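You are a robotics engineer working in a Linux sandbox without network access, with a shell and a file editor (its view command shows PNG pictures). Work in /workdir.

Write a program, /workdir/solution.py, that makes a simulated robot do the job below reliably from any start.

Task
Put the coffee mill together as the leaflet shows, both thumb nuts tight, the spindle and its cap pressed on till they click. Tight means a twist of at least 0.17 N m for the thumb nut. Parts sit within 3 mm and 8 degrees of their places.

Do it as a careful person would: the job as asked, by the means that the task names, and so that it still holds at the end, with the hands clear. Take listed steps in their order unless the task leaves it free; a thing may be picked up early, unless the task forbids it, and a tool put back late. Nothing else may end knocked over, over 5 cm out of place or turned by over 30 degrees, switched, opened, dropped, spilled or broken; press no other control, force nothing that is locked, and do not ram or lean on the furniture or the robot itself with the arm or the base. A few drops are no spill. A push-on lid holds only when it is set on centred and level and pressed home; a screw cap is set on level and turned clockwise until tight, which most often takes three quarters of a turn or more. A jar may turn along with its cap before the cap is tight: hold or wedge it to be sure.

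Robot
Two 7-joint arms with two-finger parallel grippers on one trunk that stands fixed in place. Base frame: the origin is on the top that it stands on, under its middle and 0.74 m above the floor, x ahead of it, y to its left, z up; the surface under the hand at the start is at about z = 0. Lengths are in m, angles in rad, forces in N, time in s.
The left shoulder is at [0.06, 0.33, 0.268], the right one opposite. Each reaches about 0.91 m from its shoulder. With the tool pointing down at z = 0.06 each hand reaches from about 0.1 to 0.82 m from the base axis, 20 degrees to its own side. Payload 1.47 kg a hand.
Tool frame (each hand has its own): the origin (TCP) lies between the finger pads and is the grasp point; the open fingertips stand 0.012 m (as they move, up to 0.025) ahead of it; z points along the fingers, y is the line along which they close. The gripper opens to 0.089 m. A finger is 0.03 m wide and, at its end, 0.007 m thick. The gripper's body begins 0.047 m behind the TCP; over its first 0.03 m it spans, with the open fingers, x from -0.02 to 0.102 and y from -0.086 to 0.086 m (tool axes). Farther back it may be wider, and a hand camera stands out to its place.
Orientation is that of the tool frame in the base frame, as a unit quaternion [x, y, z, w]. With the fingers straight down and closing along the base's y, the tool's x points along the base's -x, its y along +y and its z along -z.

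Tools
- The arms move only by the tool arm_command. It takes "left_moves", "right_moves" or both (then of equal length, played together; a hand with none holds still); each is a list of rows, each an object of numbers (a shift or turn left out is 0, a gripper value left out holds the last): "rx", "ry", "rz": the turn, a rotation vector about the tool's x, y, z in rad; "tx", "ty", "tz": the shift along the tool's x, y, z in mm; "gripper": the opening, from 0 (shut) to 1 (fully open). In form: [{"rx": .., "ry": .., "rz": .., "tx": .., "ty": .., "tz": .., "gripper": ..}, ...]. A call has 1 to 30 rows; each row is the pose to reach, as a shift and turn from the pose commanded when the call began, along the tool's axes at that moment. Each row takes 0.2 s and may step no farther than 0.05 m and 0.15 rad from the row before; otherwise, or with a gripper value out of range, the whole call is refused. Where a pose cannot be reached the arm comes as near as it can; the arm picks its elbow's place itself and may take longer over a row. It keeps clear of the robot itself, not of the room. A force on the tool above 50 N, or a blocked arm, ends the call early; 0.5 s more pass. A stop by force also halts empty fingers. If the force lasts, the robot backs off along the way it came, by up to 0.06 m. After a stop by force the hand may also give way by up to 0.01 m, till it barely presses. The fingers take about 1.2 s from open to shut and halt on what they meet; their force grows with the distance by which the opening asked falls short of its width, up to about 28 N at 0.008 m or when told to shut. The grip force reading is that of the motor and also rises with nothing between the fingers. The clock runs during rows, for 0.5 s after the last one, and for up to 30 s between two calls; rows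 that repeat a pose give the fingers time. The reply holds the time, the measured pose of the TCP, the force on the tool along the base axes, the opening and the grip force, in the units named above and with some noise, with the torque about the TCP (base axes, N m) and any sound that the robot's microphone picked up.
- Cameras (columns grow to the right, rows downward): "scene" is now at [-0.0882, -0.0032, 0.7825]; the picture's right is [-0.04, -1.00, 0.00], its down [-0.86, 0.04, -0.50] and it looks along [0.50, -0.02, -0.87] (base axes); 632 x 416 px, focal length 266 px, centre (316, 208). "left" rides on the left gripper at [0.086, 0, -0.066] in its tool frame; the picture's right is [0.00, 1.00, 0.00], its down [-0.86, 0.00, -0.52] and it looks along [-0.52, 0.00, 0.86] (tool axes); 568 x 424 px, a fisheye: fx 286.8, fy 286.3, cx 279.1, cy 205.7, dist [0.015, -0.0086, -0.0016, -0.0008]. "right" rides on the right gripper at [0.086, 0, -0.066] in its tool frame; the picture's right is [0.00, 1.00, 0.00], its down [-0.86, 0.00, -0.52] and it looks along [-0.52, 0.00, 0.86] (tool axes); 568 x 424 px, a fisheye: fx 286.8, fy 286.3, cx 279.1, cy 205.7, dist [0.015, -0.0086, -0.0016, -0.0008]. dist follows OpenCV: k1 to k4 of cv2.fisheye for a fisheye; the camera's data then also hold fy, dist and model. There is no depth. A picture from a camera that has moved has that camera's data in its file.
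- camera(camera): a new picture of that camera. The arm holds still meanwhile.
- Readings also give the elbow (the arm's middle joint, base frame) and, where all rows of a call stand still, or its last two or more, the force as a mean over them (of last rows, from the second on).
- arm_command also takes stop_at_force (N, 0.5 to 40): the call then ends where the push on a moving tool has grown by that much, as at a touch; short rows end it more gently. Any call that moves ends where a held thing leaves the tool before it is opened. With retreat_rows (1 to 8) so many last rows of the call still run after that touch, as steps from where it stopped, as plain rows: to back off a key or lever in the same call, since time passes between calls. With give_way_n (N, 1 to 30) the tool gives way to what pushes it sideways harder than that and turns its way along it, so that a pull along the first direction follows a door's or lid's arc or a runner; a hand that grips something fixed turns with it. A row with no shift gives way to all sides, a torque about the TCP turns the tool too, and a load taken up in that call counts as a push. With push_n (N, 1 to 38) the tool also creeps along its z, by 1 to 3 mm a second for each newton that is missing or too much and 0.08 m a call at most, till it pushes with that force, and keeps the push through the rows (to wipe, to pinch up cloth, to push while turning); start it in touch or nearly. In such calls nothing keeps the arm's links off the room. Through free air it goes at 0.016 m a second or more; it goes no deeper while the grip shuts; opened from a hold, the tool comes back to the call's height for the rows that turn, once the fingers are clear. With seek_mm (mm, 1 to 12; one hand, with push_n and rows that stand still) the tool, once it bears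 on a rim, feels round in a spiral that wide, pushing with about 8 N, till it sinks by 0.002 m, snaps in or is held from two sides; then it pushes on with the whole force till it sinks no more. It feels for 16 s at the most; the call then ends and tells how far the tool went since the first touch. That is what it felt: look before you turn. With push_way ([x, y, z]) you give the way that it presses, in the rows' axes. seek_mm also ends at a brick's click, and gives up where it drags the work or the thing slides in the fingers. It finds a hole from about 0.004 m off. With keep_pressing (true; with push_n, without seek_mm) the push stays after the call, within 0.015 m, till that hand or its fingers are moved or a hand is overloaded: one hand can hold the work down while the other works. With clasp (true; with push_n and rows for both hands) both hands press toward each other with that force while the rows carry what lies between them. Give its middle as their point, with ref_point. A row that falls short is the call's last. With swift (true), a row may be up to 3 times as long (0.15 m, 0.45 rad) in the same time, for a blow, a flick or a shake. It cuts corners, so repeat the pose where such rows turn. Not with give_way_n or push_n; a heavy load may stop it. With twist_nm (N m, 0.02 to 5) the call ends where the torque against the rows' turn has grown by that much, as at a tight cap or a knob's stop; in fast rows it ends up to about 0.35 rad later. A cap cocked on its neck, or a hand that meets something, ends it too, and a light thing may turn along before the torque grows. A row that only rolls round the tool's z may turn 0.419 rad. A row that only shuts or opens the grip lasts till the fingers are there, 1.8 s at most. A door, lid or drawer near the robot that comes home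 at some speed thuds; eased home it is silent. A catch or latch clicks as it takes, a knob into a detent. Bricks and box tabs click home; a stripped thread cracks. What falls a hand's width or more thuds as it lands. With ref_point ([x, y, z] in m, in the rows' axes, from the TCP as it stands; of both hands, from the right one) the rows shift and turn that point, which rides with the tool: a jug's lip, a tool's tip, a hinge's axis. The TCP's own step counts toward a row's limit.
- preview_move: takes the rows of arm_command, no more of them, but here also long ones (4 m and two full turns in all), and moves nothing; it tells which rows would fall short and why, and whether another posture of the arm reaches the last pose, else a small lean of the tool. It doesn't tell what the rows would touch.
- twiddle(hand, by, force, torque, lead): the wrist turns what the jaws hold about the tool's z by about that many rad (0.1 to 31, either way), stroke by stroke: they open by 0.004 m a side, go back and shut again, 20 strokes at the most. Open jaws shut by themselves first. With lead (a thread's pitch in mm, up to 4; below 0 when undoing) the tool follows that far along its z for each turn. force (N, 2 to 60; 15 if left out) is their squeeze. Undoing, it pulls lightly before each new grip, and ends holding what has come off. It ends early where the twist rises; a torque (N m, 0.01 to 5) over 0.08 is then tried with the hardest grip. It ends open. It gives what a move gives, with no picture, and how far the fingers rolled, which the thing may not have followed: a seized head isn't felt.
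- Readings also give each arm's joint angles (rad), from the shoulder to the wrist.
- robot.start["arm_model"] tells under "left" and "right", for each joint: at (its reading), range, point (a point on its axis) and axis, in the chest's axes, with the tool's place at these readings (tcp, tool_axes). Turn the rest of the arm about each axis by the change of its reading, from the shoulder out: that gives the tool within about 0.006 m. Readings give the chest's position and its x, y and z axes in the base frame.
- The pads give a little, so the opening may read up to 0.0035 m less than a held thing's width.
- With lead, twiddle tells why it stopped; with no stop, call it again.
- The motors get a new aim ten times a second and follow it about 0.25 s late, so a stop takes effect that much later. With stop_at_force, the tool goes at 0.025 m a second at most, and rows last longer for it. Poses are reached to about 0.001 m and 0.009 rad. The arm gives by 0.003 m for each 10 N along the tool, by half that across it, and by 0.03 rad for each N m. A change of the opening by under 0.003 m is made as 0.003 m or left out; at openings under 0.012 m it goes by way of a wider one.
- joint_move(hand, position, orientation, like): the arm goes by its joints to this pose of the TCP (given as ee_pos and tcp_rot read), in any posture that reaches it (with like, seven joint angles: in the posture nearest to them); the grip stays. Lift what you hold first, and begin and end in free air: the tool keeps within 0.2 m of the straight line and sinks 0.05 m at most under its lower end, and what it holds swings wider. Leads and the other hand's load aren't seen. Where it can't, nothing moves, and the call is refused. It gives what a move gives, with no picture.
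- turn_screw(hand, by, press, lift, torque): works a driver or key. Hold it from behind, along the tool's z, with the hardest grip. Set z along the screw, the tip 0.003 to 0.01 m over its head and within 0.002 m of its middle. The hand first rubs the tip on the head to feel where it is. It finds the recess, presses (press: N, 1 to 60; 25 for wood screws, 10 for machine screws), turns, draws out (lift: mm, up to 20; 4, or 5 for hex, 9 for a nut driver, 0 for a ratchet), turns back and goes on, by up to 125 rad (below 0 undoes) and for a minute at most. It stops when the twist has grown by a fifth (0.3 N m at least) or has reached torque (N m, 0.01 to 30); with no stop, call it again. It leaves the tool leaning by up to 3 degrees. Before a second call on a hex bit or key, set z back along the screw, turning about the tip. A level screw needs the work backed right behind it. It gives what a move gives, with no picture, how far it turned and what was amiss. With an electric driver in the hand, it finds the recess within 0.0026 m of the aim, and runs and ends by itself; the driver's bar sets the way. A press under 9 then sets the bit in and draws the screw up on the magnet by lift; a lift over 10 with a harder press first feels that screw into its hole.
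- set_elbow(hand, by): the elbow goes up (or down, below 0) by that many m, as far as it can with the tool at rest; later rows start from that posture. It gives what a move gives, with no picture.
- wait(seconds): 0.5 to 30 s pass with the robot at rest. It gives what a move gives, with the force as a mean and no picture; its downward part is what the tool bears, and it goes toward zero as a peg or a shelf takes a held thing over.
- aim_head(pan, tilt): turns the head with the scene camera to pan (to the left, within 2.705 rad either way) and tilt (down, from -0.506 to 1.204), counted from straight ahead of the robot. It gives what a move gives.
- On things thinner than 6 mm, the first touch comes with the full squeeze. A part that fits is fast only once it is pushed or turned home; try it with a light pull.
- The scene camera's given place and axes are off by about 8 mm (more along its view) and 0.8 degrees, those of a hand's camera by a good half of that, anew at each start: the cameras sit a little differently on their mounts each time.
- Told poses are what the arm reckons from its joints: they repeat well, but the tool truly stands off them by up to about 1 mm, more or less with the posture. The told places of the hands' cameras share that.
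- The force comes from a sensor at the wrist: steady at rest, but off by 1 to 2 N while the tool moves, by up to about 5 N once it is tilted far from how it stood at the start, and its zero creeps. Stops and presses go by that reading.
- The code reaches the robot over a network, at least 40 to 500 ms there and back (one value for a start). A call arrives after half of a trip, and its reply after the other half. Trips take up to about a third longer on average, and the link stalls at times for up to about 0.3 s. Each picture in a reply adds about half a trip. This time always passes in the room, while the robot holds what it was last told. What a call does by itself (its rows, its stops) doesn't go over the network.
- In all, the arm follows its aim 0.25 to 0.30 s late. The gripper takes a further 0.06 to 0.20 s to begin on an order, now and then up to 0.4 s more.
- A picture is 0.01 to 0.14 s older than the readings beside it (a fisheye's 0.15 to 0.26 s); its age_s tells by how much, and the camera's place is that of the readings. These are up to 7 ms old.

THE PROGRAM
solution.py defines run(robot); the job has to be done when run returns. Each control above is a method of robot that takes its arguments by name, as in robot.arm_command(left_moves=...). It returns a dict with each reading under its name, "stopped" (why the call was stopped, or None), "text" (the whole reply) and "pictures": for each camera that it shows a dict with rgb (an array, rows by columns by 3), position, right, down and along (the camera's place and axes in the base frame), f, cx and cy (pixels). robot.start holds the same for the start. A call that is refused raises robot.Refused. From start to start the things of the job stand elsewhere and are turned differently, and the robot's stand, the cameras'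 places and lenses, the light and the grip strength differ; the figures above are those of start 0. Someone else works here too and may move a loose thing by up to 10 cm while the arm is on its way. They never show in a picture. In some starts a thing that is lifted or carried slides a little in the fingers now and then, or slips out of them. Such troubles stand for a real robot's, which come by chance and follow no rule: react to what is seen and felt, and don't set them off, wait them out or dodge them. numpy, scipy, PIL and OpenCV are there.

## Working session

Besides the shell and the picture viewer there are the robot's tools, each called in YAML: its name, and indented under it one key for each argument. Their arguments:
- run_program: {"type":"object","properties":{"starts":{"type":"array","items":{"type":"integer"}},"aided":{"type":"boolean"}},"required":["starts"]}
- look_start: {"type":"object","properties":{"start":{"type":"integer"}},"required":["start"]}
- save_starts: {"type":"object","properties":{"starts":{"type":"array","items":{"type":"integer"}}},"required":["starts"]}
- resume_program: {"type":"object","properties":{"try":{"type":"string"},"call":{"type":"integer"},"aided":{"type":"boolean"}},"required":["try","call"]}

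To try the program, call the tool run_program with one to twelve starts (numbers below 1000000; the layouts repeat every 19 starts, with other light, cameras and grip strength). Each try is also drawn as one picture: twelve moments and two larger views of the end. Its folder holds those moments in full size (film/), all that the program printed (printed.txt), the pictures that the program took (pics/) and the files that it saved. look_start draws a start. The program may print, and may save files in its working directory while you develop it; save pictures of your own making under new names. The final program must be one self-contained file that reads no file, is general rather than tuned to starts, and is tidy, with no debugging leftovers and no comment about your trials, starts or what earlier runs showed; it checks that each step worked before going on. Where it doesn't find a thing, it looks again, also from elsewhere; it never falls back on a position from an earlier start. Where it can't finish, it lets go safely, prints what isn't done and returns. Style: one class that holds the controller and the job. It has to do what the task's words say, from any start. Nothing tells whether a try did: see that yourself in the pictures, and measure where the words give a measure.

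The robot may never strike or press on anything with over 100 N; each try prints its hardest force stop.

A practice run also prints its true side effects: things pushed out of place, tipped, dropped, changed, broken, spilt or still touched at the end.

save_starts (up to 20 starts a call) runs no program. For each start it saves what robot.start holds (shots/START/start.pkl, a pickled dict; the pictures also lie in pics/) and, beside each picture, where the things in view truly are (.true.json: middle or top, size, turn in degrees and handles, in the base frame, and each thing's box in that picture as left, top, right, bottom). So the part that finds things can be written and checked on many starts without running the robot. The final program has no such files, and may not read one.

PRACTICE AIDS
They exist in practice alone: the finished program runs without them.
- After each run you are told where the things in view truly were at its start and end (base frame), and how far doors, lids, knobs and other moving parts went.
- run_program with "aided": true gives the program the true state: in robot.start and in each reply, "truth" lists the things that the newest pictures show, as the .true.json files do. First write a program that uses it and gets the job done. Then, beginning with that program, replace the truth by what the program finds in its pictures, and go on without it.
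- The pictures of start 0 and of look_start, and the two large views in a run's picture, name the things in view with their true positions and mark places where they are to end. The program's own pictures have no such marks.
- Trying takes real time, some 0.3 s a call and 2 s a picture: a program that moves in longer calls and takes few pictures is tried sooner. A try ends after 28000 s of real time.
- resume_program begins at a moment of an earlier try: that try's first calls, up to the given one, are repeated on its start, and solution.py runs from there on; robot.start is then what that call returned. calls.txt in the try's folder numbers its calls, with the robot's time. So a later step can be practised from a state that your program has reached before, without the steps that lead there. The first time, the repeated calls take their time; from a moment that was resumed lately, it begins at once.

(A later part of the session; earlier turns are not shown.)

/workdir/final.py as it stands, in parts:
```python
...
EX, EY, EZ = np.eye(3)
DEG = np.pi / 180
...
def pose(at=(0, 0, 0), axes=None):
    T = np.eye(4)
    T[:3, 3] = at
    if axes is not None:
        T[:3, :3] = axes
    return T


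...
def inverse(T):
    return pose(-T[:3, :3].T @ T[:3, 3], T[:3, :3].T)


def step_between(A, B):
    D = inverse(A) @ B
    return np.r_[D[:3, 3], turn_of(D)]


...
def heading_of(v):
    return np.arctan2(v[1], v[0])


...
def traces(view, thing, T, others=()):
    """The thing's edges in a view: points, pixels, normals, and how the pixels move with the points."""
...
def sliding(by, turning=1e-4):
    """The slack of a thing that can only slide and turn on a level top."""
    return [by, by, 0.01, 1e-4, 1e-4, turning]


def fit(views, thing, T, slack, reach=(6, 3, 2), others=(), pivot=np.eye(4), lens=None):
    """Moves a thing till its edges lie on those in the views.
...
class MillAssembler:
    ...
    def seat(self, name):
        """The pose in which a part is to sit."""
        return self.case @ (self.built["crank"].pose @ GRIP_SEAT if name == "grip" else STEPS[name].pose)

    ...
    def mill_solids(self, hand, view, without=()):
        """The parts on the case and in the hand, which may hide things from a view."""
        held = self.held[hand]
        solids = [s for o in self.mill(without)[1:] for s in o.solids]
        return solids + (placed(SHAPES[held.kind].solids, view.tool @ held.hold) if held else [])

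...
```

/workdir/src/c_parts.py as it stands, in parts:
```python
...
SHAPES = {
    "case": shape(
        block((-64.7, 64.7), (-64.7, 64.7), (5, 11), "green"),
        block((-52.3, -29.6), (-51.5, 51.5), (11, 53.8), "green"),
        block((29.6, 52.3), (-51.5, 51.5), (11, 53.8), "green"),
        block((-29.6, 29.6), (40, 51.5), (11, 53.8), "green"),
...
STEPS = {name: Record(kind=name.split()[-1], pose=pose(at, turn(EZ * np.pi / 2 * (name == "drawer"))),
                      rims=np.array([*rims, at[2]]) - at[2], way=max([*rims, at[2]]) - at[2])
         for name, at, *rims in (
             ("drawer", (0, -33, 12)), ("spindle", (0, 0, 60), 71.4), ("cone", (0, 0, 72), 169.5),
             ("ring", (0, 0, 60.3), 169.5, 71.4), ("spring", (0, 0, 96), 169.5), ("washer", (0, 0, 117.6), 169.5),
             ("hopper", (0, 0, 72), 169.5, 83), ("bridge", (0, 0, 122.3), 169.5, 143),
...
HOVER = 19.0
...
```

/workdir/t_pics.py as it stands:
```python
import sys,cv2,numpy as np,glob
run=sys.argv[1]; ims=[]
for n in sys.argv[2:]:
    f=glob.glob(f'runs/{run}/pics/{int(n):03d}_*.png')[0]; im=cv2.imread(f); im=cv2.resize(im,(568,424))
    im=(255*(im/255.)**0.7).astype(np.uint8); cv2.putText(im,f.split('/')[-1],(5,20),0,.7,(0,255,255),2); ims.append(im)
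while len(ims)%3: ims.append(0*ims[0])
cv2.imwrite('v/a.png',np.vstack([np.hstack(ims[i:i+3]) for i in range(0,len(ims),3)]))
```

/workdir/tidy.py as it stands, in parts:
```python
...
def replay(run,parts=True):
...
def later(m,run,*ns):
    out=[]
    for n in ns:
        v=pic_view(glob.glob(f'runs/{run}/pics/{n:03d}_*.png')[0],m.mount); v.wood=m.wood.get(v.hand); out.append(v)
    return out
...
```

run_program:
  starts: [83,84,85,86,87,88,89,90,91,92,93,94]

```text
start 83: the program ran to its end; ended at 1250 s after 543 calls; force stops 0; side effects: none; picture: runs/036_start83/film.png
truly, at the start (base frame, m): coffee mill case middle [0.322, 0.065, 0.072], turned -68.0 degrees; grounds box middle [0.247, 0.417, 0.026], turned 76.0 degrees; cone burr middle [0.437, 0.398, 0.02], turned 22.0 degrees; ring burr middle [0.546, 0.309, 0.012], turned -80.0 degrees; burr spring middle [0.353, 0.323, 0.019], turned 0.0 degrees; thrust washer middle [0.289, 0.343, 0.018], turned -96.0 degrees; copper hopper middle [0.367, 0.443, 0.033], turned 75.0 degrees; bridge bar middle [0.46, -0.15, 0.02], turned -90.0 degrees; grind collar middle [0.322, -0.25, 0.017], turned -168.0 degrees; crank arm middle [0.508, -0.319, 0.017], turned -63.0 degrees; crank grip middle [0.196, -0.072, 0.018], turned 60.0 degrees; mill spindle middle [0.429, 0.243, 0.063], turned -96.0 degrees; thumb nut middle [0.469, -0.062, 0.01], turned 142.0 degrees; thumb nut middle [0.334, -0.395, 0.007], turned 142.0 degrees; spindle cap middle [0.35, -0.205, 0.016], turned -170.0 degrees; blue crank board middle [0.38, -0.195, 0.01], turned -90.0 degrees
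truly, at the end (base frame, m): coffee mill case middle [0.322, 0.065, 0.072], turned -68.0 degrees; grounds box middle [0.303, 0.057, 0.031], turned -68.0 degrees; cone burr middle [0.322, 0.065, 0.084], turned 18.0 degrees; ring burr middle [0.321, 0.065, 0.072], turned 61.0 degrees; copper hopper middle [0.322, 0.064, 0.097], turned -9.0 degrees; bridge bar middle [0.323, 0.065, 0.126], turned 112.0 degrees; grind collar middle [0.322, 0.065, 0.139], turned -145.0 degrees; crank arm middle [0.336, 0.031, 0.159], turned -67.0 degrees; crank grip middle [0.351, -0.006, 0.167], turned -52.0 degrees; mill spindle middle [0.322, 0.065, 0.115], turned 52.0 degrees; thumb nut middle [0.338, 0.024, 0.136], turned -166.0 degrees; thumb nut middle [0.305, 0.106, 0.136], turned 16.0 degrees; spindle cap middle [0.322, 0.065, 0.169], turned 80.0 degrees
The coffee mill is put together.

start 84: the program ran to its end; ended at 1318 s after 545 calls; force stops 0; side effects: none; picture: runs/036_start84/film.png
truly, at the start (base frame, m): coffee mill case middle [0.185, 0.068, 0.072], turned 115.0 degrees; grounds box middle [0.029, 0.186, 0.019], turned -147.0 degrees; cone burr middle [0.463, 0.384, 0.012], turned -121.0 degrees; ring burr middle [0.274, 0.396, 0.02], turned 134.0 degrees; burr spring middle [0.317, 0.291, 0.019], turned 59.0 degrees; thrust washer middle [0.21, 0.3, 0.018], turned -90.0 degrees; copper hopper middle [0.176, 0.416, 0.03], turned 105.0 degrees; bridge bar middle [0.36, -0.15, 0.02], turned -90.0 degrees; grind collar middle [0.265, -0.062, 0.014], turned -41.0 degrees; crank arm middle [0.139, -0.163, 0.013], turned 82.0 degrees; crank grip middle [0.238, -0.392, 0.018], turned 127.0 degrees; mill spindle middle [0.36,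 0.215, 0.063], turned -90.0 degrees; thumb nut middle [0.254, -0.301, 0.015], turned -139.0 degrees; thumb nut middle [0.206, -0.151, 0.015], turned 32.0 degrees; spindle cap middle [0.247, -0.197, 0.016], turned -113.0 degrees; coffee mill leaflet middle [0.516, 0.032, 0.133], turned -89.0 degrees
truly, at the end (base frame, m): coffee mill case middle [0.185, 0.068, 0.072], turned 115.0 degrees; grounds box middle [0.204, 0.076, 0.031], turned 115.0 degrees; cone burr middle [0.185, 0.068, 0.084], turned 173.0 degrees; ring burr middle [0.186, 0.067, 0.072], turned 144.0 degrees; copper hopper middle [0.186, 0.067, 0.097], turned 59.0 degrees; bridge bar middle [0.185, 0.068, 0.126], turned -66.0 degrees; grind collar middle [0.185, 0.068, 0.139], turned -68.0 degrees; crank arm middle [0.17, 0.102, 0.159], turned 114.0 degrees; crank grip middle [0.154, 0.138, 0.167], turned 18.0 degrees; thumb nut middle [0.167, 0.108, 0.136], turned -159.0 degrees; thumb nut middle [0.203, 0.028, 0.136], turned 137.0 degrees; spindle cap middle [0.185, 0.068, 0.169], turned 46.0 degrees
Trouble at 172 s, with the drawer: no way for the arm.
Trouble at 1004 s, with the second nut: no way for the arm.
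Trouble at 1006 s, with the second nut: no way for the arm.
Trouble at 1007 s, with the second nut: no way for the arm.
Trouble at 1009 s, with the second nut: no way for the arm.
Trouble at 1010 s, with the second nut: no way for the arm.
Trouble at 1012 s, with the second nut: no way for the arm.
Trouble at 1013 s, with the second nut: no way for the arm.
Trouble at 1014 s, with the second nut: no way for the arm.
Trouble at 1016 s, with the second nut: no way for the arm.
Trouble at 1017 s, with the second nut: no way for the arm.
Trouble at 1019 s, with the second nut: no way for the arm.
Trouble at 1020 s, with the second nut: no way for the arm.
The coffee mill is put together.

start 85: the program ran to its end; ended at 1340 s after 554 calls; force stops 0; side effects: none; picture: runs/036_start85/film.png
truly, at the start (base frame, m): coffee mill case middle [0.254, 0.117, 0.072], turned -108.0 degrees; grounds box middle [0.436, 0.394, 0.023], turned 76.0 degrees; cone burr middle [0.177, 0.478, 0.017], turned 179.0 degrees; ring burr middle [0.349, 0.531, 0.012], turned 7.0 degrees; burr spring middle [0.262, 0.321, 0.019], turned -157.0 degrees; thrust washer middle [0.21, 0.35, 0.018], turned -90.0 degrees; copper hopper middle [0.065, 0.217, 0.025], turned 127.0 degrees; bridge bar middle [0.36, -0.1, 0.02], turned -90.0 degrees; grind collar middle [0.244, -0.068, 0.017], turned -15.0 degrees; crank arm middle [0.116, -0.031, 0.013], turned 58.0 degrees; crank grip middle [0.196, -0.002, 0.018], turned -137.0 degrees; mill spindle middle [0.36, 0.265, 0.063], turned -90.0 degrees; thumb nut middle [0.261, -0.267, 0.015], turned 174.0 degrees; thumb nut middle [0.502, -0.241, 0.007], turned 68.0 degrees; spindle cap middle [0.231, -0.175, 0.016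], turned -70.0 degrees; coffee mill leaflet middle [0.511, 0.082, 0.133], turned -92.0 degrees
truly, at the end (base frame, m): coffee mill case middle [0.254, 0.117, 0.072], turned -108.0 degrees; grounds box middle [0.236, 0.122, 0.031], turned -108.0 degrees; ring burr middle [0.255, 0.116, 0.072], turned -37.0 degrees; copper hopper middle [0.255, 0.115, 0.097], turned 123.0 degrees; bridge bar middle [0.254, 0.117, 0.126], turned -108.0 degrees; grind collar middle [0.254, 0.116, 0.139], turned -78.0 degrees; crank arm middle [0.24, 0.082, 0.159], turned -112.0 degrees; crank grip middle [0.225, 0.046, 0.167], turned -99.0 degrees; thumb nut middle [0.268, 0.158, 0.136], turned 139.0 degrees; thumb nut middle [0.241, 0.075, 0.136], turned 121.0 degrees; spindle cap middle [0.254, 0.117, 0.169], turned 46.0 degrees
Trouble at 383 s, with the ring: the fingers did not close on the ring.
The coffee mill is put together.

start 86: the program ran to its end; ended at 1225 s after 541 calls; force stops 0; side effects: none; picture: runs/036_start86/film.png
truly, at the start (base frame, m): coffee mill case middle [0.342, 0.095, 0.072], turned 0.0 degrees; grounds box middle [0.227, 0.263, 0.024], turned 26.0 degrees; cone burr middle [0.394, 0.191, 0.012], turned 177.0 degrees; ring burr middle [0.568, 0.431, 0.012], turned -66.0 degrees; burr spring middle [0.376, 0.381, 0.019], turned 135.0 degrees; thrust washer middle [0.294, 0.36, 0.018], turned -90.0 degrees; copper hopper middle [0.364, 0.462, 0.033], turned 70.0 degrees; bridge bar middle [0.448, -0.114, 0.02], turned -91.0 degrees; grind collar middle [0.419, -0.292, 0.014], turned 1.0 degrees; crank arm middle [0.246, -0.062, 0.019], turned -139.0 degrees; crank grip middle [0.559, -0.188, 0.018], turned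 -12.0 degrees; mill spindle middle [0.444, 0.274, 0.063], turned -90.0 degrees; thumb nut middle [0.474, 0.034, 0.007], turned 161.0 degrees; thumb nut middle [0.605, -0.198, 0.007], turned 5.0 degrees; spindle cap middle [0.347, -0.193, 0.016], turned -81.0 degrees; coffee mill leaflet middle [0.61, 0.074, 0.133], turned -89.0 degrees
truly, at the end (base frame, m): coffee mill case middle [0.342, 0.095, 0.072], turned 0.0 degrees; grounds box middle [0.342, 0.077, 0.031], turned 0.0 degrees; cone burr middle [0.342, 0.095, 0.084], turned -135.0 degrees; ring burr middle [0.342, 0.095, 0.072], turned 5.0 degrees; copper hopper middle [0.341, 0.095, 0.097], turned -171.0 degrees; bridge bar middle [0.341, 0.096, 0.126], turned 180.0 degrees; grind collar middle [0.342, 0.095, 0.139], turned 94.0 degrees; crank arm middle [0.379, 0.095, 0.159], turned 0.0 degrees; crank grip middle [0.418, 0.095, 0.167], turned -118.0 degrees; mill spindle middle [0.342, 0.095, 0.115], turned -8.0 degrees; thumb nut middle [0.298, 0.095, 0.136], turned 167.0 degrees; thumb nut middle [0.386, 0.095, 0.136], turned 44.0 degrees; spindle cap middle [0.342, 0.095, 0.169], turned 38.0 degrees
The coffee mill is put together.

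start 87: the program ran to its end; ended at 1351 s after 537 calls; force stops 0; side effects: none; picture: runs/036_start87/film.png
truly, at the start (base frame, m): coffee mill case middle [0.261, -0.125, 0.072], turned 92.0 degrees; grounds box middle [0.295, 0.024, 0.027], turned -138.0 degrees; cone burr middle [0.068, 0.097, 0.012], turned -74.0 degrees; ring burr middle [0.502, 0.215, 0.012], turned -113.0 degrees; burr spring middle [0.335, 0.15, 0.019], turned -90.0 degrees; thrust washer middle [0.26, 0.15, 0.018], turned -90.0 degrees; copper hopper middle [0.231, 0.272, 0.03], turned 123.0 degrees; bridge bar middle [0.41, -0.3, 0.02], turned -90.0 degrees; grind collar middle [0.507, -0.384, 0.009], turned 100.0 degrees; crank arm middle [0.423, -0.159, 0.013], turned -88.0 degrees; crank grip middle [0.37, -0.158, 0.018], turned 38.0 degrees; mill spindle middle [0.41, 0.065, 0.063], turned -90.0 degrees; thumb nut middle [0.163, -0.213, 0.007], turned -88.0 degrees; thumb nut middle [0.38, -0.419, 0.015], turned -117.0 degrees; spindle cap middle [0.325, -0.384, 0.016], turned -105.0 degrees; blue burr board middle [0.33, 0.145, 0.017], turned -90.0 degrees
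truly, at the end (base frame, m): coffee mill case middle [0.261, -0.125, 0.072], turned 92.0 degrees; grounds box middle [0.28, -0.124, 0.031], turned 92.0 degrees; cone burr middle [0.261, -0.124, 0.084], turned -107.0 degrees; ring burr middle [0.261, -0.124, 0.072], turned -97.0 degrees; burr spring middle [0.261, -0.124, 0.107], turned -33.0 degrees; thrust washer middle [0.261, -0.124, 0.119], turned -160.0 degrees; copper hopper middle [0.261, -0.124, 0.097], turned -147.0 degrees; bridge bar middle [0.261, -0.124, 0.126], turned 91.0 degrees; grind collar middle [0.261, -0.124, 0.139], turned -78.0 degrees; crank arm middle [0.26, -0.088, 0.159], turned 91.0 degrees; crank grip middle [0.26, -0.049, 0.167], turned 130.0 degrees; mill spindle middle [0.261, -0.125, 0.115], turned -134.0 degrees; thumb nut middle [0.262, -0.169, 0.136], turned -105.0 degrees; thumb nut middle [0.26, -0.081, 0.136], turned 66.0 degrees; spindle cap middle [0.261, -0.125, 0.169], turned -89.0 degrees
The coffee mill is put together.

start 88: the program ran to its end; ended at 1431 s after 600 calls; force stops 0; side effects: none; picture: runs/036_start88/film.png
truly, at the start (base frame, m): coffee mill case middle [0.22, 0.1, 0.072], turned -90.0 degrees; grounds box middle [0.243, 0.226, 0.027], turned -73.0 degrees; cone burr middle [0.272, 0.417, 0.02], turned 88.0 degrees; ring burr middle [0.375, 0.527, 0.012], turned 91.0 degrees; burr spring middle [0.247, 0.3, 0.019], turned 138.0 degrees; thrust washer middle [0.21, 0.35, 0.018], turned -90.0 degrees; copper hopper middle [-0.003, 0.219, 0.025], turned 115.0 degrees; bridge bar middle [0.36, -0.1, 0.02], turned -90.0 degrees; grind collar middle [0.19, -0.001, 0.009], turned 64.0 degrees; crank arm middle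 [0.206, -0.249, 0.021], turned 167.0 degrees; crank grip middle [0.235, -0.337, 0.018], turned 52.0 degrees; mill spindle middle [0.36, 0.265, 0.063], turned -90.0 degrees; thumb nut middle [0.106, -0.217, 0.007], turned 145.0 degrees; thumb nut middle [0.449, -0.182, 0.007], turned 158.0 degrees; spindle cap middle [0.247, -0.193, 0.016], turned 161.0 degrees; coffee mill leaflet middle [0.514, 0.089, 0.133], turned -89.0 degrees
truly, at the end (base frame, m): coffee mill case middle [0.22, 0.1, 0.072], turned -90.0 degrees; grounds box middle [0.2, 0.1, 0.031], turned -90.0 degrees; cone burr middle [0.22, 0.1, 0.084], turned 58.0 degrees; ring burr middle [0.22, 0.099, 0.072], turned 16.0 degrees; copper hopper middle [0.219, 0.099, 0.097], turned 148.0 degrees; bridge bar middle [0.22, 0.101, 0.126], turned -90.0 degrees; grind collar middle [0.22, 0.1, 0.138], turned -116.0 degrees; crank arm middle [0.217, 0.063, 0.159], turned -94.0 degrees; crank grip middle [0.214, 0.024, 0.167], turned -164.0 degrees; thumb nut middle [0.22, 0.144, 0.136], turned 77.0 degrees; thumb nut middle [0.22, 0.056, 0.136], turned -130.0 degrees; spindle cap middle [0.22, 0.1, 0.169], turned -47.0 degrees
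Trouble at 826 s, with the second nut: the fingers did not close on the nut.
Trouble at 1380 s, with the grip: the grip would not go on.
The coffee mill is put together.

start 89: the program ran to its end; ended at 1140 s after 468 calls; force stops 0; side effects: none; picture: runs/036_start89/film.png
truly, at the start (base frame, m): coffee mill case middle [0.316, -0.064, 0.072], turned 6.0 degrees; grounds box middle [0.289, 0.109, 0.027], turned 122.0 degrees; cone burr middle [0.441, 0.102, 0.02], turned -91.0 degrees; ring burr middle [0.437, 0.231, 0.02], turned 73.0 degrees; burr spring middle [0.389, 0.189, 0.019], turned -166.0 degrees; thrust washer middle [0.282, 0.204, 0.018], turned -84.0 degrees; copper hopper middle [0.479, 0.316, 0.029], turned 4.0 degrees; bridge bar middle [0.46, -0.25, 0.02], turned -90.0 degrees; grind collar middle [0.301, -0.488, 0.009], turned 37.0 degrees; crank arm middle [0.21, -0.343, 0.013], turned 136.0 degrees; crank grip middle [0.285, -0.207, 0.026], turned -162.0 degrees; mill spindle middle [0.44, 0.135, 0.063], turned -84.0 degrees; thumb nut middle [0.612, -0.357, 0.007], turned 11.0 degrees; thumb nut middle [0.111, -0.186, 0.007], turned 122.0 degrees; spindle cap middle [0.402, -0.345, 0.016], turned 4.0 degrees; blue crank board middle [0.38, -0.295, 0.01], turned -90.0 degrees
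truly, at the end (base frame, m): coffee mill case middle [0.316, -0.064, 0.072], turned 6.0 degrees; grounds box middle [0.318, -0.084, 0.031], turned 5.0 degrees; cone burr middle [0.316, -0.064, 0.084], turned -56.0 degrees; ring burr middle [0.316, -0.064, 0.072], turned -177.0 degrees; burr spring middle [0.316, -0.064, 0.107], turned 20.0 degrees; thrust washer middle [0.316, -0.064, 0.119], turned 111.0 degrees; copper hopper middle [0.315, -0.065, 0.097], turned 173.0 degrees; bridge bar middle [0.316, -0.064, 0.126], turned 5.0 degrees; grind collar middle [0.316, -0.063, 0.138], turned -152.0 degrees; crank arm middle [0.353, -0.059, 0.159], turned 7.0 degrees; crank grip middle [0.392, -0.054, 0.167], turned 85.0 degrees; mill spindle middle [0.316, -0.064, 0.115], turned -43.0 degrees; thumb nut middle [0.36, -0.06, 0.136], turned -10.0 degrees; thumb nut middle [0.272, -0.068, 0.136], turned 142.0 degrees; spindle cap middle [0.316, -0.064, 0.169], turned 161.0 degrees
The coffee mill is put together.

start 90: the program ran to its end; ended at 1526 s after 637 calls; force stops 0; side effects: none; picture: runs/036_start90/film.png
truly, at the start (base frame, m): coffee mill case middle [0.294, -0.012, 0.072], turned 162.0 degrees; grounds box middle [0.214, 0.343, 0.024], turned 177.0 degrees; cone burr middle [0.421, 0.414, 0.012], turned 116.0 degrees; ring burr middle [0.213, 0.119, 0.018], turned -67.0 degrees; burr spring middle [0.339, 0.226, 0.019], turned -95.0 degrees; thrust washer middle [0.264, 0.233, 0.018], turned -95.0 degrees; copper hopper middle [0.328, 0.423, 0.025], turned -101.0 degrees; bridge bar middle [0.46, -0.2, 0.02], turned -90.0 degrees; grind collar middle [0.475, -0.419, 0.009], turned 107.0 degrees; crank arm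 middle [0.54, -0.372, 0.013], turned -58.0 degrees; crank grip middle [0.442, -0.05, 0.018], turned 19.0 degrees; mill spindle middle [0.406, 0.134, 0.063], turned -95.0 degrees; thumb nut middle [0.136, -0.145, 0.007], turned 87.0 degrees; thumb nut middle [0.135, -0.253, 0.007], turned 86.0 degrees; spindle cap middle [0.346, -0.249, 0.016], turned -113.0 degrees; blue burr board middle [0.334, 0.221, 0.017], turned -95.0 degrees
truly, at the end (base frame, m): coffee mill case middle [0.294, -0.012, 0.072], turned 162.0 degrees; cone burr middle [0.294, -0.012, 0.084], turned -144.0 degrees; ring burr middle [0.294, -0.013, 0.072], turned 46.0 degrees; burr spring middle [0.294, -0.013, 0.107], turned -32.0 degrees; thrust washer middle [0.294, -0.012, 0.119], turned 118.0 degrees; copper hopper middle [0.294, -0.012, 0.097], turned -165.0 degrees; bridge bar middle [0.294, -0.012, 0.126], turned 161.0 degrees; grind collar middle [0.294, -0.012, 0.139], turned 163.0 degrees; crank arm middle [0.259, -0.001, 0.159], turned 163.0 degrees; crank grip middle [0.221, 0.011, 0.167], turned 46.0 degrees; mill spindle middle [0.294, -0.012, 0.115], turned 102.0 degrees; thumb nut middle [0.336, -0.026, 0.136], turned -8.0 degrees; thumb nut middle [0.252, 0.001, 0.136], turned 24.0 degrees; spindle cap middle [0.294, -0.012, 0.169], turned -42.0 degrees
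Trouble at 194 s, with the drawer: something is in the way of the drawer.
Trouble at 239 s, with the drawer: something is in the way of the drawer.
Trouble at 283 s, with the drawer: something is in the way of the drawer.
Trouble at 335 s, with the drawer: no way for the arm.
The coffee mill is put together.

start 91: the program ran to its end; ended at 1318 s after 550 calls; force stops 0; side effects: none; picture: runs/036_start91/film.png
truly, at the start (base frame, m): coffee mill case middle [0.178, 0.004, 0.072], turned -159.0 degrees; grounds box middle [0.507, 0.287, 0.019], turned 27.0 degrees; cone burr middle [0.304, 0.051, 0.012], turned 65.0 degrees; ring burr middle [0.191, 0.453, 0.012], turned 70.0 degrees; burr spring middle [0.273, 0.221, 0.019], turned -24.0 degrees; thrust washer middle [0.21, 0.25, 0.018], turned -90.0 degrees; copper hopper middle [0.154, 0.14, 0.03], turned 100.0 degrees; bridge bar middle [0.36, -0.2, 0.02], turned -90.0 degrees; grind collar middle [0.366, -0.111, 0.014], turned -94.0 degrees; crank arm middle [0.149, -0.139, 0.018], turned 41.0 degrees; crank grip middle [0.357, -0.066, 0.018], turned 160.0 degrees; mill spindle middle [0.36, 0.165, 0.063], turned -90.0 degrees; thumb nut middle [0.425, -0.316, 0.007], turned 116.0 degrees; thumb nut middle [0.24, -0.417, 0.007], turned 149.0 degrees; spindle cap middle [0.245, -0.217, 0.016], turned -90.0 degrees; coffee mill leaflet middle [0.512, -0.021, 0.133], turned -93.0 degrees
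truly, at the end (base frame, m): coffee mill case middle [0.178, 0.004, 0.072], turned -159.0 degrees; grounds box middle [0.17, 0.022, 0.031], turned -159.0 degrees; cone burr middle [0.178, 0.003, 0.084], turned 115.0 degrees; ring burr middle [0.178, 0.003, 0.072], turned 15.0 degrees; burr spring middle [0.178, 0.004, 0.107], turned -82.0 degrees; thrust washer middle [0.178, 0.004, 0.119], turned -38.0 degrees; copper hopper middle [0.177, 0.003, 0.097], turned -38.0 degrees; bridge bar middle [0.177, 0.004, 0.126], turned -158.0 degrees; grind collar middle [0.178, 0.004, 0.139], turned -157.0 degrees; crank arm middle [0.143, -0.01, 0.159], turned -159.0 degrees; crank grip middle [0.107, -0.024, 0.167], turned -58.0 degrees; mill spindle middle [0.178, 0.004, 0.115], turned 112.0 degrees; thumb nut middle [0.219, 0.02, 0.136], turned 64.0 degrees; thumb nut middle [0.137, -0.012, 0.136], turned 134.0 degrees; spindle cap middle [0.178, 0.004, 0.169], turned -24.0 degrees
Trouble at 1156 s, with the crank: the crank slipped out of the fingers.
The coffee mill is put together.

start 92: the program ran to its end; ended at 1274 s after 499 calls; force stops 0; side effects: none; picture: runs/036_start92/film.png
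truly, at the start (base frame, m): coffee mill case middle [0.242, -0.001, 0.072], turned -173.0 degrees; grounds box middle [0.224, 0.442, 0.019], turned 77.0 degrees; cone burr middle [0.386, 0.281, 0.02], turned -147.0 degrees; ring burr middle [0.417, 0.349, 0.02], turned -14.0 degrees; burr spring middle [0.304, 0.216, 0.019], turned 134.0 degrees; thrust washer middle [0.26, 0.25, 0.018], turned -90.0 degrees; copper hopper middle [0.078, 0.16, 0.025], turned 4.0 degrees; bridge bar middle [0.41, -0.2, 0.02], turned -90.0 degrees; grind collar middle [0.492, -0.25, 0.009], turned -40.0 degrees; crank arm middle [0.249, -0.245, 0.021], turned 1.0 degrees; crank grip middle [0.296, -0.343, 0.026], turned 20.0 degrees; mill spindle middle [0.41, 0.165, 0.063], turned -90.0 degrees; thumb nut middle [0.301, -0.195, 0.015], turned -119.0 degrees; thumb nut middle [0.402, -0.067, 0.007], turned -2.0 degrees; spindle cap middle [0.308, -0.284, 0.016], turned -163.0 degrees; coffee mill leaflet middle [0.554, 0.021, 0.133], turned -89.0 degrees
truly, at the end (base frame, m): coffee mill case middle [0.242, -0.001, 0.072], turned -172.0 degrees; grounds box middle [0.24, 0.02, 0.031], turned -172.0 degrees; cone burr middle [0.242, -0.001, 0.084], turned 132.0 degrees; ring burr middle [0.242, -0.001, 0.072], turned -113.0 degrees; burr spring middle [0.242, -0.001, 0.107], turned -53.0 degrees; thrust washer middle [0.242, -0.001, 0.119], turned 147.0 degrees; copper hopper middle [0.243, -0.001, 0.097], turned 57.0 degrees; bridge bar middle [0.242, 0.0, 0.126], turned -173.0 degrees; grind collar middle [0.243, 0.0, 0.138], turned -152.0 degrees; crank arm middle [0.345, -0.451, 0.013], turned -25.0 degrees; crank grip middle [0.296, -0.343, 0.026], turned 20.0 degrees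; mill spindle middle [0.242, -0.001, 0.115], turned 101.0 degrees; thumb nut middle [0.199, -0.007, 0.136], turned 80.0 degrees; thumb nut middle [0.286, 0.005, 0.136], turned -132.0 degrees; spindle cap middle [0.308, -0.284, 0.016], turned -163.0 degrees
Trouble at 257 s, with the spindle: the spindle slipped out of the fingers.
Trouble at 826 s, with the second nut: the nut slipped out of the fingers.
Trouble at 1235 s, with the crank: the case is not where it was.
Trouble at 1236 s, with the crank: no place to look at the case from.
Trouble at 1236 s, with the crank: no place to look at the case from.
Trouble at 1236 s, with the crank: no place to look at the case from.
Trouble at 1236 s, with the crank: no place to look at the case from.
Trouble at 1236 s, with the crank: no place to look at the case from.
Trouble at 1236 s, with the crank: no place to look at the case from.
Trouble at 1236 s, with the crank: no place to look at the case from.
Trouble at 1236 s, with the crank: no place to look at the case from.
Trouble at 1236 s, with the crank: no place to look at the case from.
Trouble at 1236 s, with the crank: no place to look at the case from.
Trouble at 1236 s, with the crank: no place to look at the case from.
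Trouble at 1236 s, with the crank: no place to look at the case from.
Trouble at 1236 s, with the crank: no place to look at the case from.
Trouble at 1236 s, with the crank: no place to look at the case from.
Trouble at 1236 s, with the crank: no place to look at the case from.
Not done: crank, cap, grip.

start 93: the program ran to its end; ended at 1572 s after 662 calls; force stops 0; side effects: none; picture: runs/036_start93/film.png
truly, at the start (base frame, m): coffee mill case middle [0.344, 0.034, 0.072], turned -85.0 degrees; grounds box middle [0.387, 0.161, 0.026], turned -84.0 degrees; cone burr middle [0.312, 0.373, 0.02], turned 102.0 degrees; ring burr middle [0.459, 0.425, 0.019], turned -133.0 degrees; burr spring middle [0.356, 0.28, 0.019], turned -64.0 degrees; thrust washer middle [0.31, 0.3, 0.018], turned -90.0 degrees; copper hopper middle [0.184, 0.19, 0.025], turned -82.0 degrees; bridge bar middle [0.46, -0.15, 0.02], turned -90.0 degrees; grind collar middle [0.218, -0.106, 0.009], turned 44.0 degrees; crank arm middle [0.462, -0.029, 0.017], turned 61.0 degrees; crank grip middle [0.26, -0.061, 0.012], turned -36.0 degrees; mill spindle middle [0.46, 0.215, 0.063], turned -90.0 degrees; thumb nut middle [0.229, -0.369, 0.007], turned -64.0 degrees; thumb nut middle [0.152, -0.086, 0.007], turned 50.0 degrees; spindle cap middle [0.398, -0.24, 0.016], turned 11.0 degrees; blue crank board middle [0.38, -0.195, 0.01], turned -90.0 degrees
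truly, at the end (base frame, m): coffee mill case middle [0.344, 0.034, 0.072], turned -84.0 degrees; grounds box middle [0.326, 0.032, 0.031], turned -84.0 degrees; cone burr middle [0.344, 0.034, 0.084], turned -87.0 degrees; ring burr middle [0.344, 0.035, 0.072], turned 129.0 degrees; copper hopper middle [0.344, 0.035, 0.097], turned 58.0 degrees; bridge bar middle [0.344, 0.033, 0.126], turned -84.0 degrees; grind collar middle [0.344, 0.034, 0.139], turned 51.0 degrees; crank arm middle [0.349, -0.003, 0.159], turned -82.0 degrees; crank grip middle [0.355, -0.041, 0.167], turned 114.0 degrees; thumb nut middle [0.349, -0.01, 0.136], turned -73.0 degrees; thumb nut middle [0.34, 0.078, 0.136], turned -11.0 degrees; spindle cap middle [0.344, 0.034, 0.169], turned -163.0 degrees
Trouble at 1435 s, with the grip: the grip was not found.
The coffee mill is put together.

start 94: the program ran to its end; ended at 1259 s after 516 calls; force stops 0; side effects: none; picture: runs/036_start94/film.png
truly, at the start (base frame, m): coffee mill case middle [0.31, 0.032, 0.072], turned 176.0 degrees; grounds box middle [0.16, 0.165, 0.019], turned -76.0 degrees; cone burr middle [0.438, 0.374, 0.02], turned 47.0 degrees; ring burr middle [0.582, 0.324, 0.012], turned 132.0 degrees; burr spring middle [0.348, 0.318, 0.019], turned -19.0 degrees; thrust washer middle [0.31, 0.3, 0.018], turned -90.0 degrees; copper hopper middle [0.552, 0.467, 0.025], turned 47.0 degrees; bridge bar middle [0.451, -0.143, 0.02], turned -89.0 degrees; grind collar middle [0.176, -0.343, 0.009], turned 147.0 degrees; crank arm middle [0.333, -0.14, 0.021], turned -93.0 degrees; crank grip middle [0.138, -0.224, 0.018], turned 137.0 degrees; mill spindle middle [0.46, 0.215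, 0.063], turned -90.0 degrees; thumb nut middle [0.406, -0.357, 0.007], turned 91.0 degrees; thumb nut middle [0.549, -0.358, 0.007], turned 144.0 degrees; spindle cap middle [0.374, -0.15, 0.016], turned 84.0 degrees; blue crank board middle [0.372, -0.189, 0.01], turned -89.0 degrees
truly, at the end (base frame, m): coffee mill case middle [0.31, 0.032, 0.072], turned 176.0 degrees; grounds box middle [0.312, 0.052, 0.031], turned 176.0 degrees; cone burr middle [0.31, 0.032, 0.084], turned 178.0 degrees; ring burr middle [0.31, 0.032, 0.072], turned 173.0 degrees; burr spring middle [0.31, 0.032, 0.107], turned 140.0 degrees; thrust washer middle [0.31, 0.032, 0.119], turned -140.0 degrees; copper hopper middle [0.309, 0.031, 0.097], turned -48.0 degrees; bridge bar middle [0.309, 0.032, 0.126], turned -4.0 degrees; grind collar middle [0.31, 0.032, 0.139], turned 141.0 degrees; crank arm middle [0.273, 0.034, 0.159], turned 176.0 degrees; crank grip middle [0.234, 0.037, 0.167], turned 119.0 degrees; thumb nut middle [0.354, 0.029, 0.136], turned -53.0 degrees; thumb nut middle [0.266, 0.035, 0.136], turned -45.0 degrees; spindle cap middle [0.31, 0.032, 0.169], turned -84.0 degrees
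The coffee mill is put together.
```

```bash
cd /workdir; cp solution.py fallback_036.py; tail -32 runs/036_start92/calls.txt; ls runs/036_start92/pics | grep png | sort -n | tail -8; awk '$2>985 && $2<1035' runs/036_start84/calls.txt
```

```text
468 1187.9 s camera
469 1189.5 s arm_command
470 1191.6 s arm_command
471 1192.7 s arm_command
472 1194.3 s arm_command
473 1195.3 s arm_command
474 1197.1 s arm_command
475 1198.2 s arm_command
476 1202.8 s arm_command
477 1204.0 s arm_command
478 1205.3 s arm_command
479 1206.3 s wait
480 1206.4 s camera
481 1216.9 s arm_command
482 1217.8 s arm_command
483 1221.2 s joint_move
484 1222.3 s wait
485 1222.4 s camera
486 1223.3 s arm_command
487 1225.4 s arm_command
488 1226.8 s arm_command
489 1227.9 s wait
490 1227.9 s camera
491 1229.4 s arm_command
492 1231.0 s arm_command
493 1234.1 s joint_move
494 1235.2 s wait
495 1235.3 s camera
496 1236.4 s arm_command
497 1269.6 s joint_move
498 1270.8 s arm_command
499 1273.6 s joint_move
494_right.png
506_right.png
511_right.png
517_right.png
530_right.png
535_right.png
540_right.png
545_right.png
381 998.6 s twiddle
382 999.4 s arm_command
383 1000.7 s arm_command
384 1003.2 s arm_command
385 1004.0 s arm_command
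386 1005.8 s arm_command
387 1007.1 s arm_command
388 1008.7 s arm_command
389 1010.3 s arm_command
390 1011.6 s arm_command
391 1013.2 s arm_command
392 1014.5 s arm_command
393 1016.1 s arm_command
394 1017.3 s arm_command
395 1018.8 s arm_command
396 1020.1 s arm_command
397 1021.5 s arm_command
398 1023.6 s arm_command
399 1026.0 s joint_move
400 1027.9 s joint_move
401 1028.7 s arm_command
402 1029.8 s wait
403 1029.9 s camera
404 1030.8 s arm_command
405 1032.8 s arm_command
406 1034.3 s arm_command
```

View /workdir/runs/036_start92/film.png

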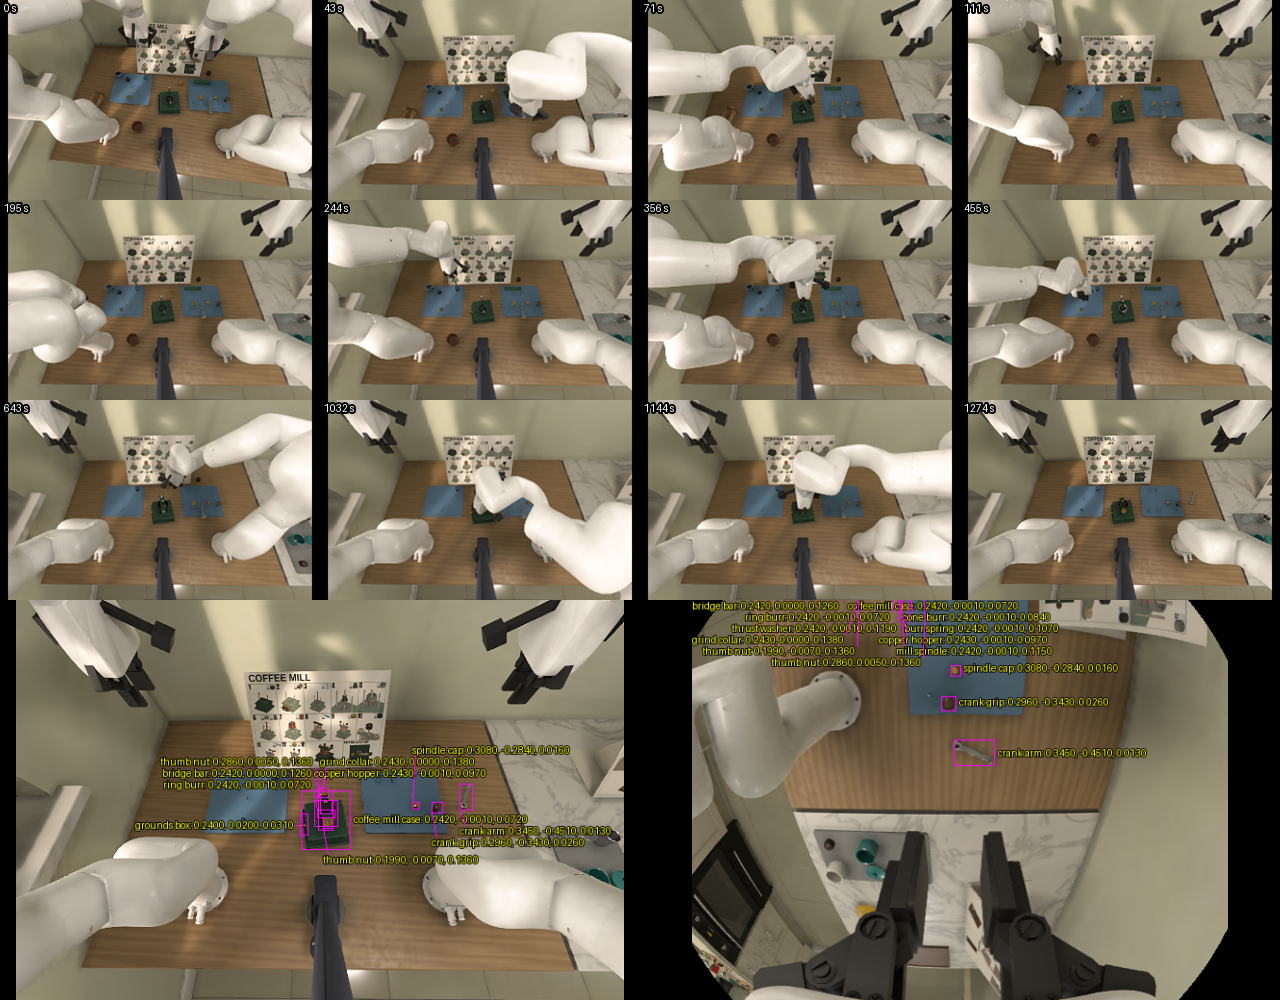

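```bash
cd /workdir; python t_pics.py 036_start92 511 517 530 535 540 545; sed -n 440,470p runs/036_start92/calls.txt | tr '\n' ';'
```

```text
440 1142.4 s arm_command;441 1143.2 s arm_command;442 1144.5 s joint_move;443 1145.3 s arm_command;444 1146.4 s wait;445 1146.5 s camera;446 1147.4 s arm_command;447 1149.4 s arm_command;448 1150.6 s arm_command;449 1162.6 s twiddle;450 1163.4 s arm_command;451 1164.6 s arm_command;452 1166.7 s arm_command;453 1167.6 s arm_command;454 1170.0 s joint_move;455 1171.5 s arm_command;456 1172.5 s wait;457 1172.6 s camera;458 1173.5 s arm_command;459 1175.6 s arm_command;460 1177.0 s arm_command;461 1178.1 s wait;462 1178.2 s camera;463 1179.7 s arm_command;464 1181.6 s arm_command;465 1185.9 s joint_move;466 1186.8 s arm_command;467 1187.8 s wait;468 1187.9 s camera;469 1189.5 s arm_command;470 1191.6 s arm_command;
```

View /workdir/v/a.png

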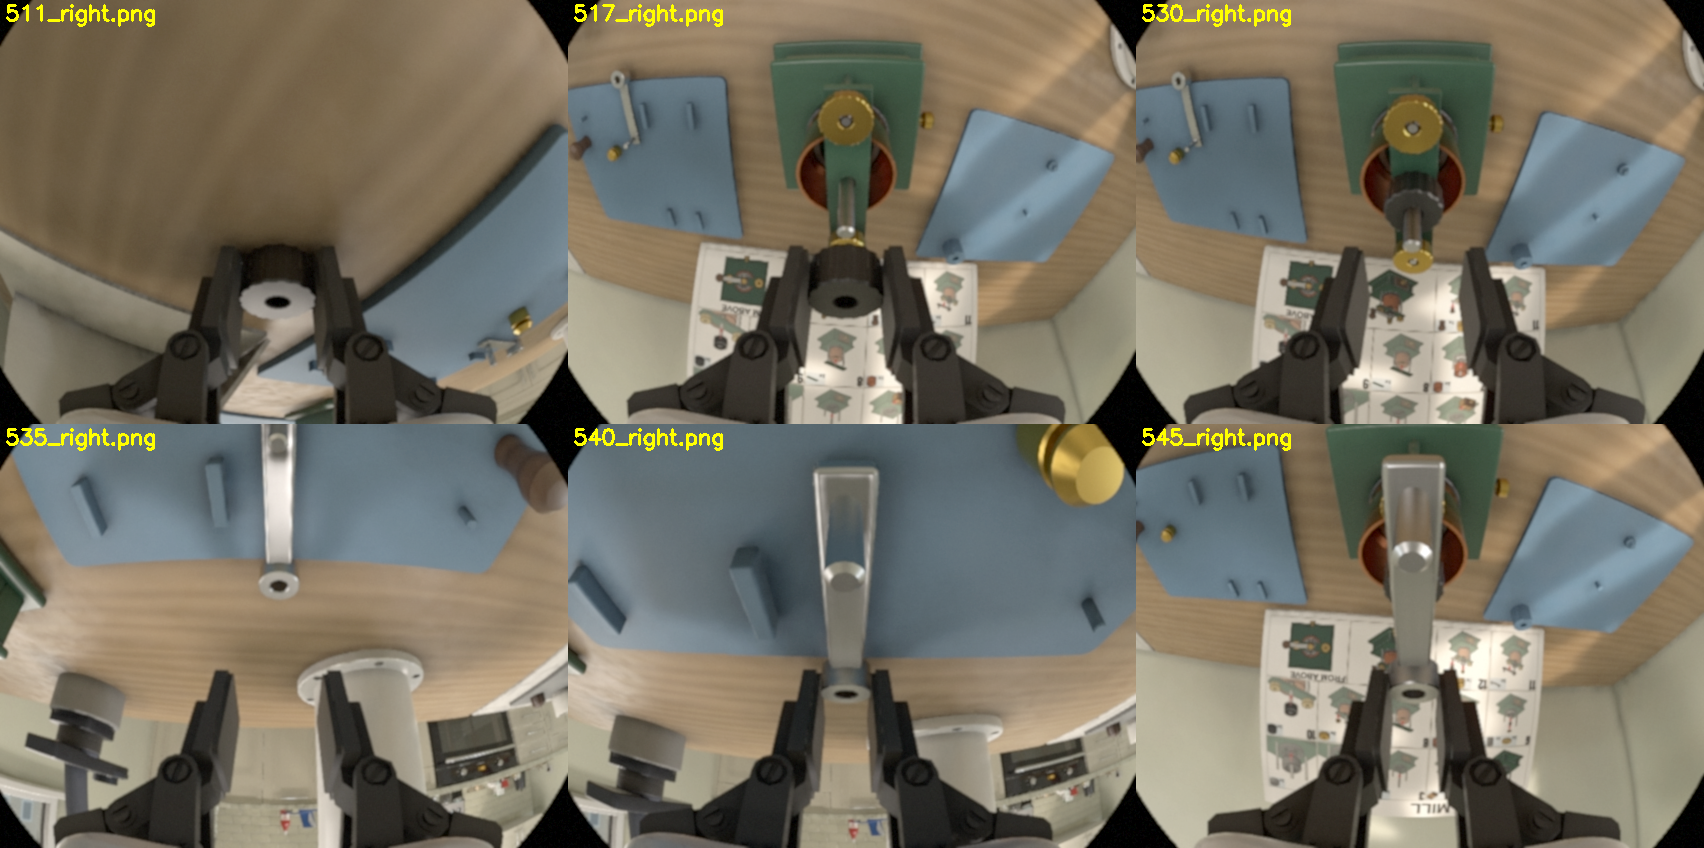

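```bash
cd /workdir; cat > t_92.py <<'E'
from tidy import *
m,V=replay('036_start92',parts=False)
print(m.case[:3,3],heading_of(m.case[:3,0])/DEG)
for n in list(STEPS)[:11]: m.built[n]=Record(kind=STEPS[n].kind,pose=STEPS[n].pose,home=True)
print(list(m.built))
a,b,c=later(m,'036_start92',517,530,545)
for v in (a,b):
    f=fit([v],SHAPES['case'],m.case,sliding(2,.01),(4,2,2),m.mill_solids('right',v)); print(f.support,f.count,step_between(m.case,f.pose)[[0,1,5]]); m.case=f.pose
# crank held over its seat
T=m.seat('crank')@pose((STEPS['crank'].way+HOVER)*EZ)
m.held['right']=Record(kind='crank',hold=inverse(c.tool)@T)
f=fit([c],SHAPES['case'],m.case,sliding(2,.01),(4,2,2),m.mill_solids('right',c)); print(f.support,f.count,step_between(m.case,f.pose)[[0,1,5]])
tr=traces(c,SHAPES['case'],m.case,m.mill_solids('right',c))
im=cv2.resize(np.uint8(c.rgb)[...,::-1],None,fx=2,fy=2)
for p in tr.pixels: cv2.circle(im,tuple((2*p+.5).round().astype(int)),1,(0,0,255),-1)
cv2.imwrite('v/b.png',im)
pickle.dump({k:v for k,v in vars(m).items() if k not in('robot',)},open('m92.pkl','wb'))
E
python t_92.py; grep -h "^  case " runs/0*/log.txt | awk '{print $NF}' | sort -n | awk '{a[NR]=$1} END{print NR, a[1],a[2],a[3],a[5],a[10],a[20],a[50],a[int(NR/2)]}'; sed -n 1,75p src/c_parts.py
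```

```text
  room table [19.35 18.01  0.44] [277.13  -5.11]
  room leaflet [ 2.14 23.85 -1.95] [459.52  19.15]
  opening -0.03 6.6 11.96
  opening -0.47 4.6 12.28
[242.02  -0.36   0.  ] -172.54033284945447
['drawer', 'spindle', 'cone', 'ring', 'spring', 'washer', 'hopper', 'bridge', 'first nut', 'second nut', 'collar']
0.4324499209336541 376 [ 0.16 -0.59  0.  ]
0.412298534295508 380 [-0.41 -0.03  0.  ]
0.2673893299832572 158 [ 0.43 -0.08  0.  ]
1183 0.28 0.29 0.29 0.29 0.31 0.33 0.35 0.47
# ---------------------------------------------------------------- the mill and what lies around it

POST = 44.0
BOARD = block((-125, 125), (-110, 110), (0, 8), "blue")
KNOB = pose((0, 0, 17.5)) @ spin(-EY * np.pi / 2)

# The case's x runs from post to post and its drawer opens toward -y. Each part's z points up as it
# is to sit, from its underside.
SHAPES = {
    "case": shape(
        block((-64.7, 64.7), (-64.7, 64.7), (5, 11), "green"),
        block((-52.3, -29.6), (-51.5, 51.5), (11, 53.8), "green"),
        block((29.6, 52.3), (-51.5, 51.5), (11, 53.8), "green"),
        block((-29.6, 29.6), (40, 51.5), (11, 53.8), "green"),
        block((-55.75, 55.75), (-55.75, 55.75), (53.8, 60.2), "green"),
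        tube((60.2, 71.4), 30.7, "dark", bore=24.9),
        tube((60.2, 71.4), 8.65, "dark", bore=4.2),
        *[tube((60.2, 142.9), 2.6, "steel", frame=pose((x, 0, 0))) for x in (-POST, POST)], gap=3),
    "drawer": shape(
        block((-19, 67), (-28, 28), (0, 3.5), "wood"),
        block((-19, 67), (-28, -24.7), (3.5, 36.5), "wood"),
        block((-19, 67), (24.7, 28), (3.5, 36.5), "wood"),
        block((63.7, 67), (-24.7, 24.7), (3.5, 36.5), "wood"),
        block((-19, -15.7), (-24.7, 24.7), (3.5, 36.5), "wood"),
        block((-24, -19), (-29, 29), (0, 38), "brown"),
        tube((24, 32.5), 3.4, "brass", frame=KNOB), tube((32.5, 41.5), 7.3, "brass", frame=KNOB), gap=3),
    "spindle": shape(tube((0, 109.5), 3.8, "steel"), gap=2),
    "cone": shape(tube((0, 14.7), (15, 9.3), "dark", bore=4.6), tube((14.7, 23.8), 9.2, "dark", bore=4.6)),
    "ring": shape(tube((0, 23.8), 23.8, "steel", bore=18.7), gap=2),
    "spring": shape(tube((0, 21.2), 6.9, "steel", bore=4.9)),
    "washer": shape(tube((0, 3.6), 11.8, "brass", bore=4.8)),
    "hopper": shape(tube((0, 14), 30.1, "copper", bore=24.6), tube((14, 50.4), 30.1, "copper", bore=28.3),
                    gap=2.5),
    "bridge": shape(drilled(block((-56.3, 56.3), (-12, 12), (0, 6.8), "green"),
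                            (-POST, 3.7), (0, 4.6), (POST, 3.7)), gap=2),
    "nut": shape(tube((0, 4), 6.5, "brass", bore=3.4), tube((4, 14), 12.1, "brass", bore=3.4)),
    "collar": shape(tube((0, 17.6), 14.9, "dark", bore=4.6)),
    "crank": shape(tube((0, 11.8), 9.9, "steel", bore=4.4), block((8, 82.6), (-5, 5), (3, 5.5), "steel"),
                   tube((5.5, 25), 2.7, "steel", frame=pose((76, 0, 0))), gap=2),
    "cap": shape(tube((0, 10.6), 8.55, "brass", bore=4), tube((10.6, 13.2), 6.5, "brass"),
                 tube((13.2, 16.8), (8.55, 5.5), "brass")),
    "grip": shape(tube((0, 12), (9.5, 8.4), "brown", bore=3.3), tube((12, 23.3), (8.4, 12.25), "brown"),
                  tube((23.3, 30.2), 12.25, "brown"), tube((30.2, 35), (12.25, 7), "brown")),
    "board": shape(BOARD, gap=4),
    "burr board": shape(
        BOARD, tube((8, 33.5), 13, "blue", bore=4.6, frame=pose((80, 80, 0))),
        tube((8, 18), 3.5, "blue", frame=pose((-5, 5, 0))), tube((8, 19.5), 3.5, "blue", frame=pose((-5, -70, 0))),
        tube((8, 16), 7, "blue", frame=pose((-5, -70, 0))), gap=4),
    "crank board": shape(
        BOARD, *[block((x - 2.7, x + 2.7), (y - 15, y + 15), (8, 16), "blue")
                 for x, y in ((-67, 80), (-23, 80), (-84, -70), (-22, -70))],
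        tube((8, 20), 2.4, "blue", frame=pose((85, -69, 0))), gap=4),
    "table": shape(block((-403, 403), (-603, 603), (-1, 0), "wood"), gap=20),
    "leaflet": shape(*placed([block((0, 1), (-210, 210), (0, 302), "paper")], spin(EY * 29.3 * DEG)), gap=10),
}

# The parts that come on a stand of their own, with their places on each board.
STANDS = {"burr board": {"spindle": (80, 80, 8), "spring": (-5, 5, 8), "washer": (-5, -70, 16)},
          "crank board": {"bridge": (-45, 80, 16)}}

# How far off its place such a part may come down on its stand, and how much higher it then lies.
FALLS = {"spindle": (12, 25.5), "bridge": ((27, 9), 0)}

# The leaflet's steps in order: where each part is to sit on the case, and the heights of its underside
# at which it has to pass a rim on its way down.
STEPS = {name: Record(kind=name.split()[-1], pose=pose(at, turn(EZ * np.pi / 2 * (name == "drawer"))),
                      rims=np.array([*rims, at[2]]) - at[2], way=max([*rims, at[2]]) - at[2])
         for name, at, *rims in (
             ("drawer", (0, -33, 12)), ("spindle", (0, 0, 60), 71.4), ("cone", (0, 0, 72), 169.5),
             ("ring", (0, 0, 60.3), 169.5, 71.4), ("spring", (0, 0, 96), 169.5), ("washer", (0, 0, 117.6), 169.5),
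             ("hopper", (0, 0, 72), 169.5, 83), ("bridge", (0, 0, 122.3), 169.5, 143),
             ("first nut", (-POST, 0, 135.2), 143), ("second nut", (POST, 0, 135.2), 143),
             ("collar", (0, 0, 129.4), 169.5), ("crank", (0, 0, 147.3), 169.5), ("cap", (0, 0, 160.3), 169.5),
             ("grip", (76, 0, 152.8), 172.3))}
HOVER = 19.0
```

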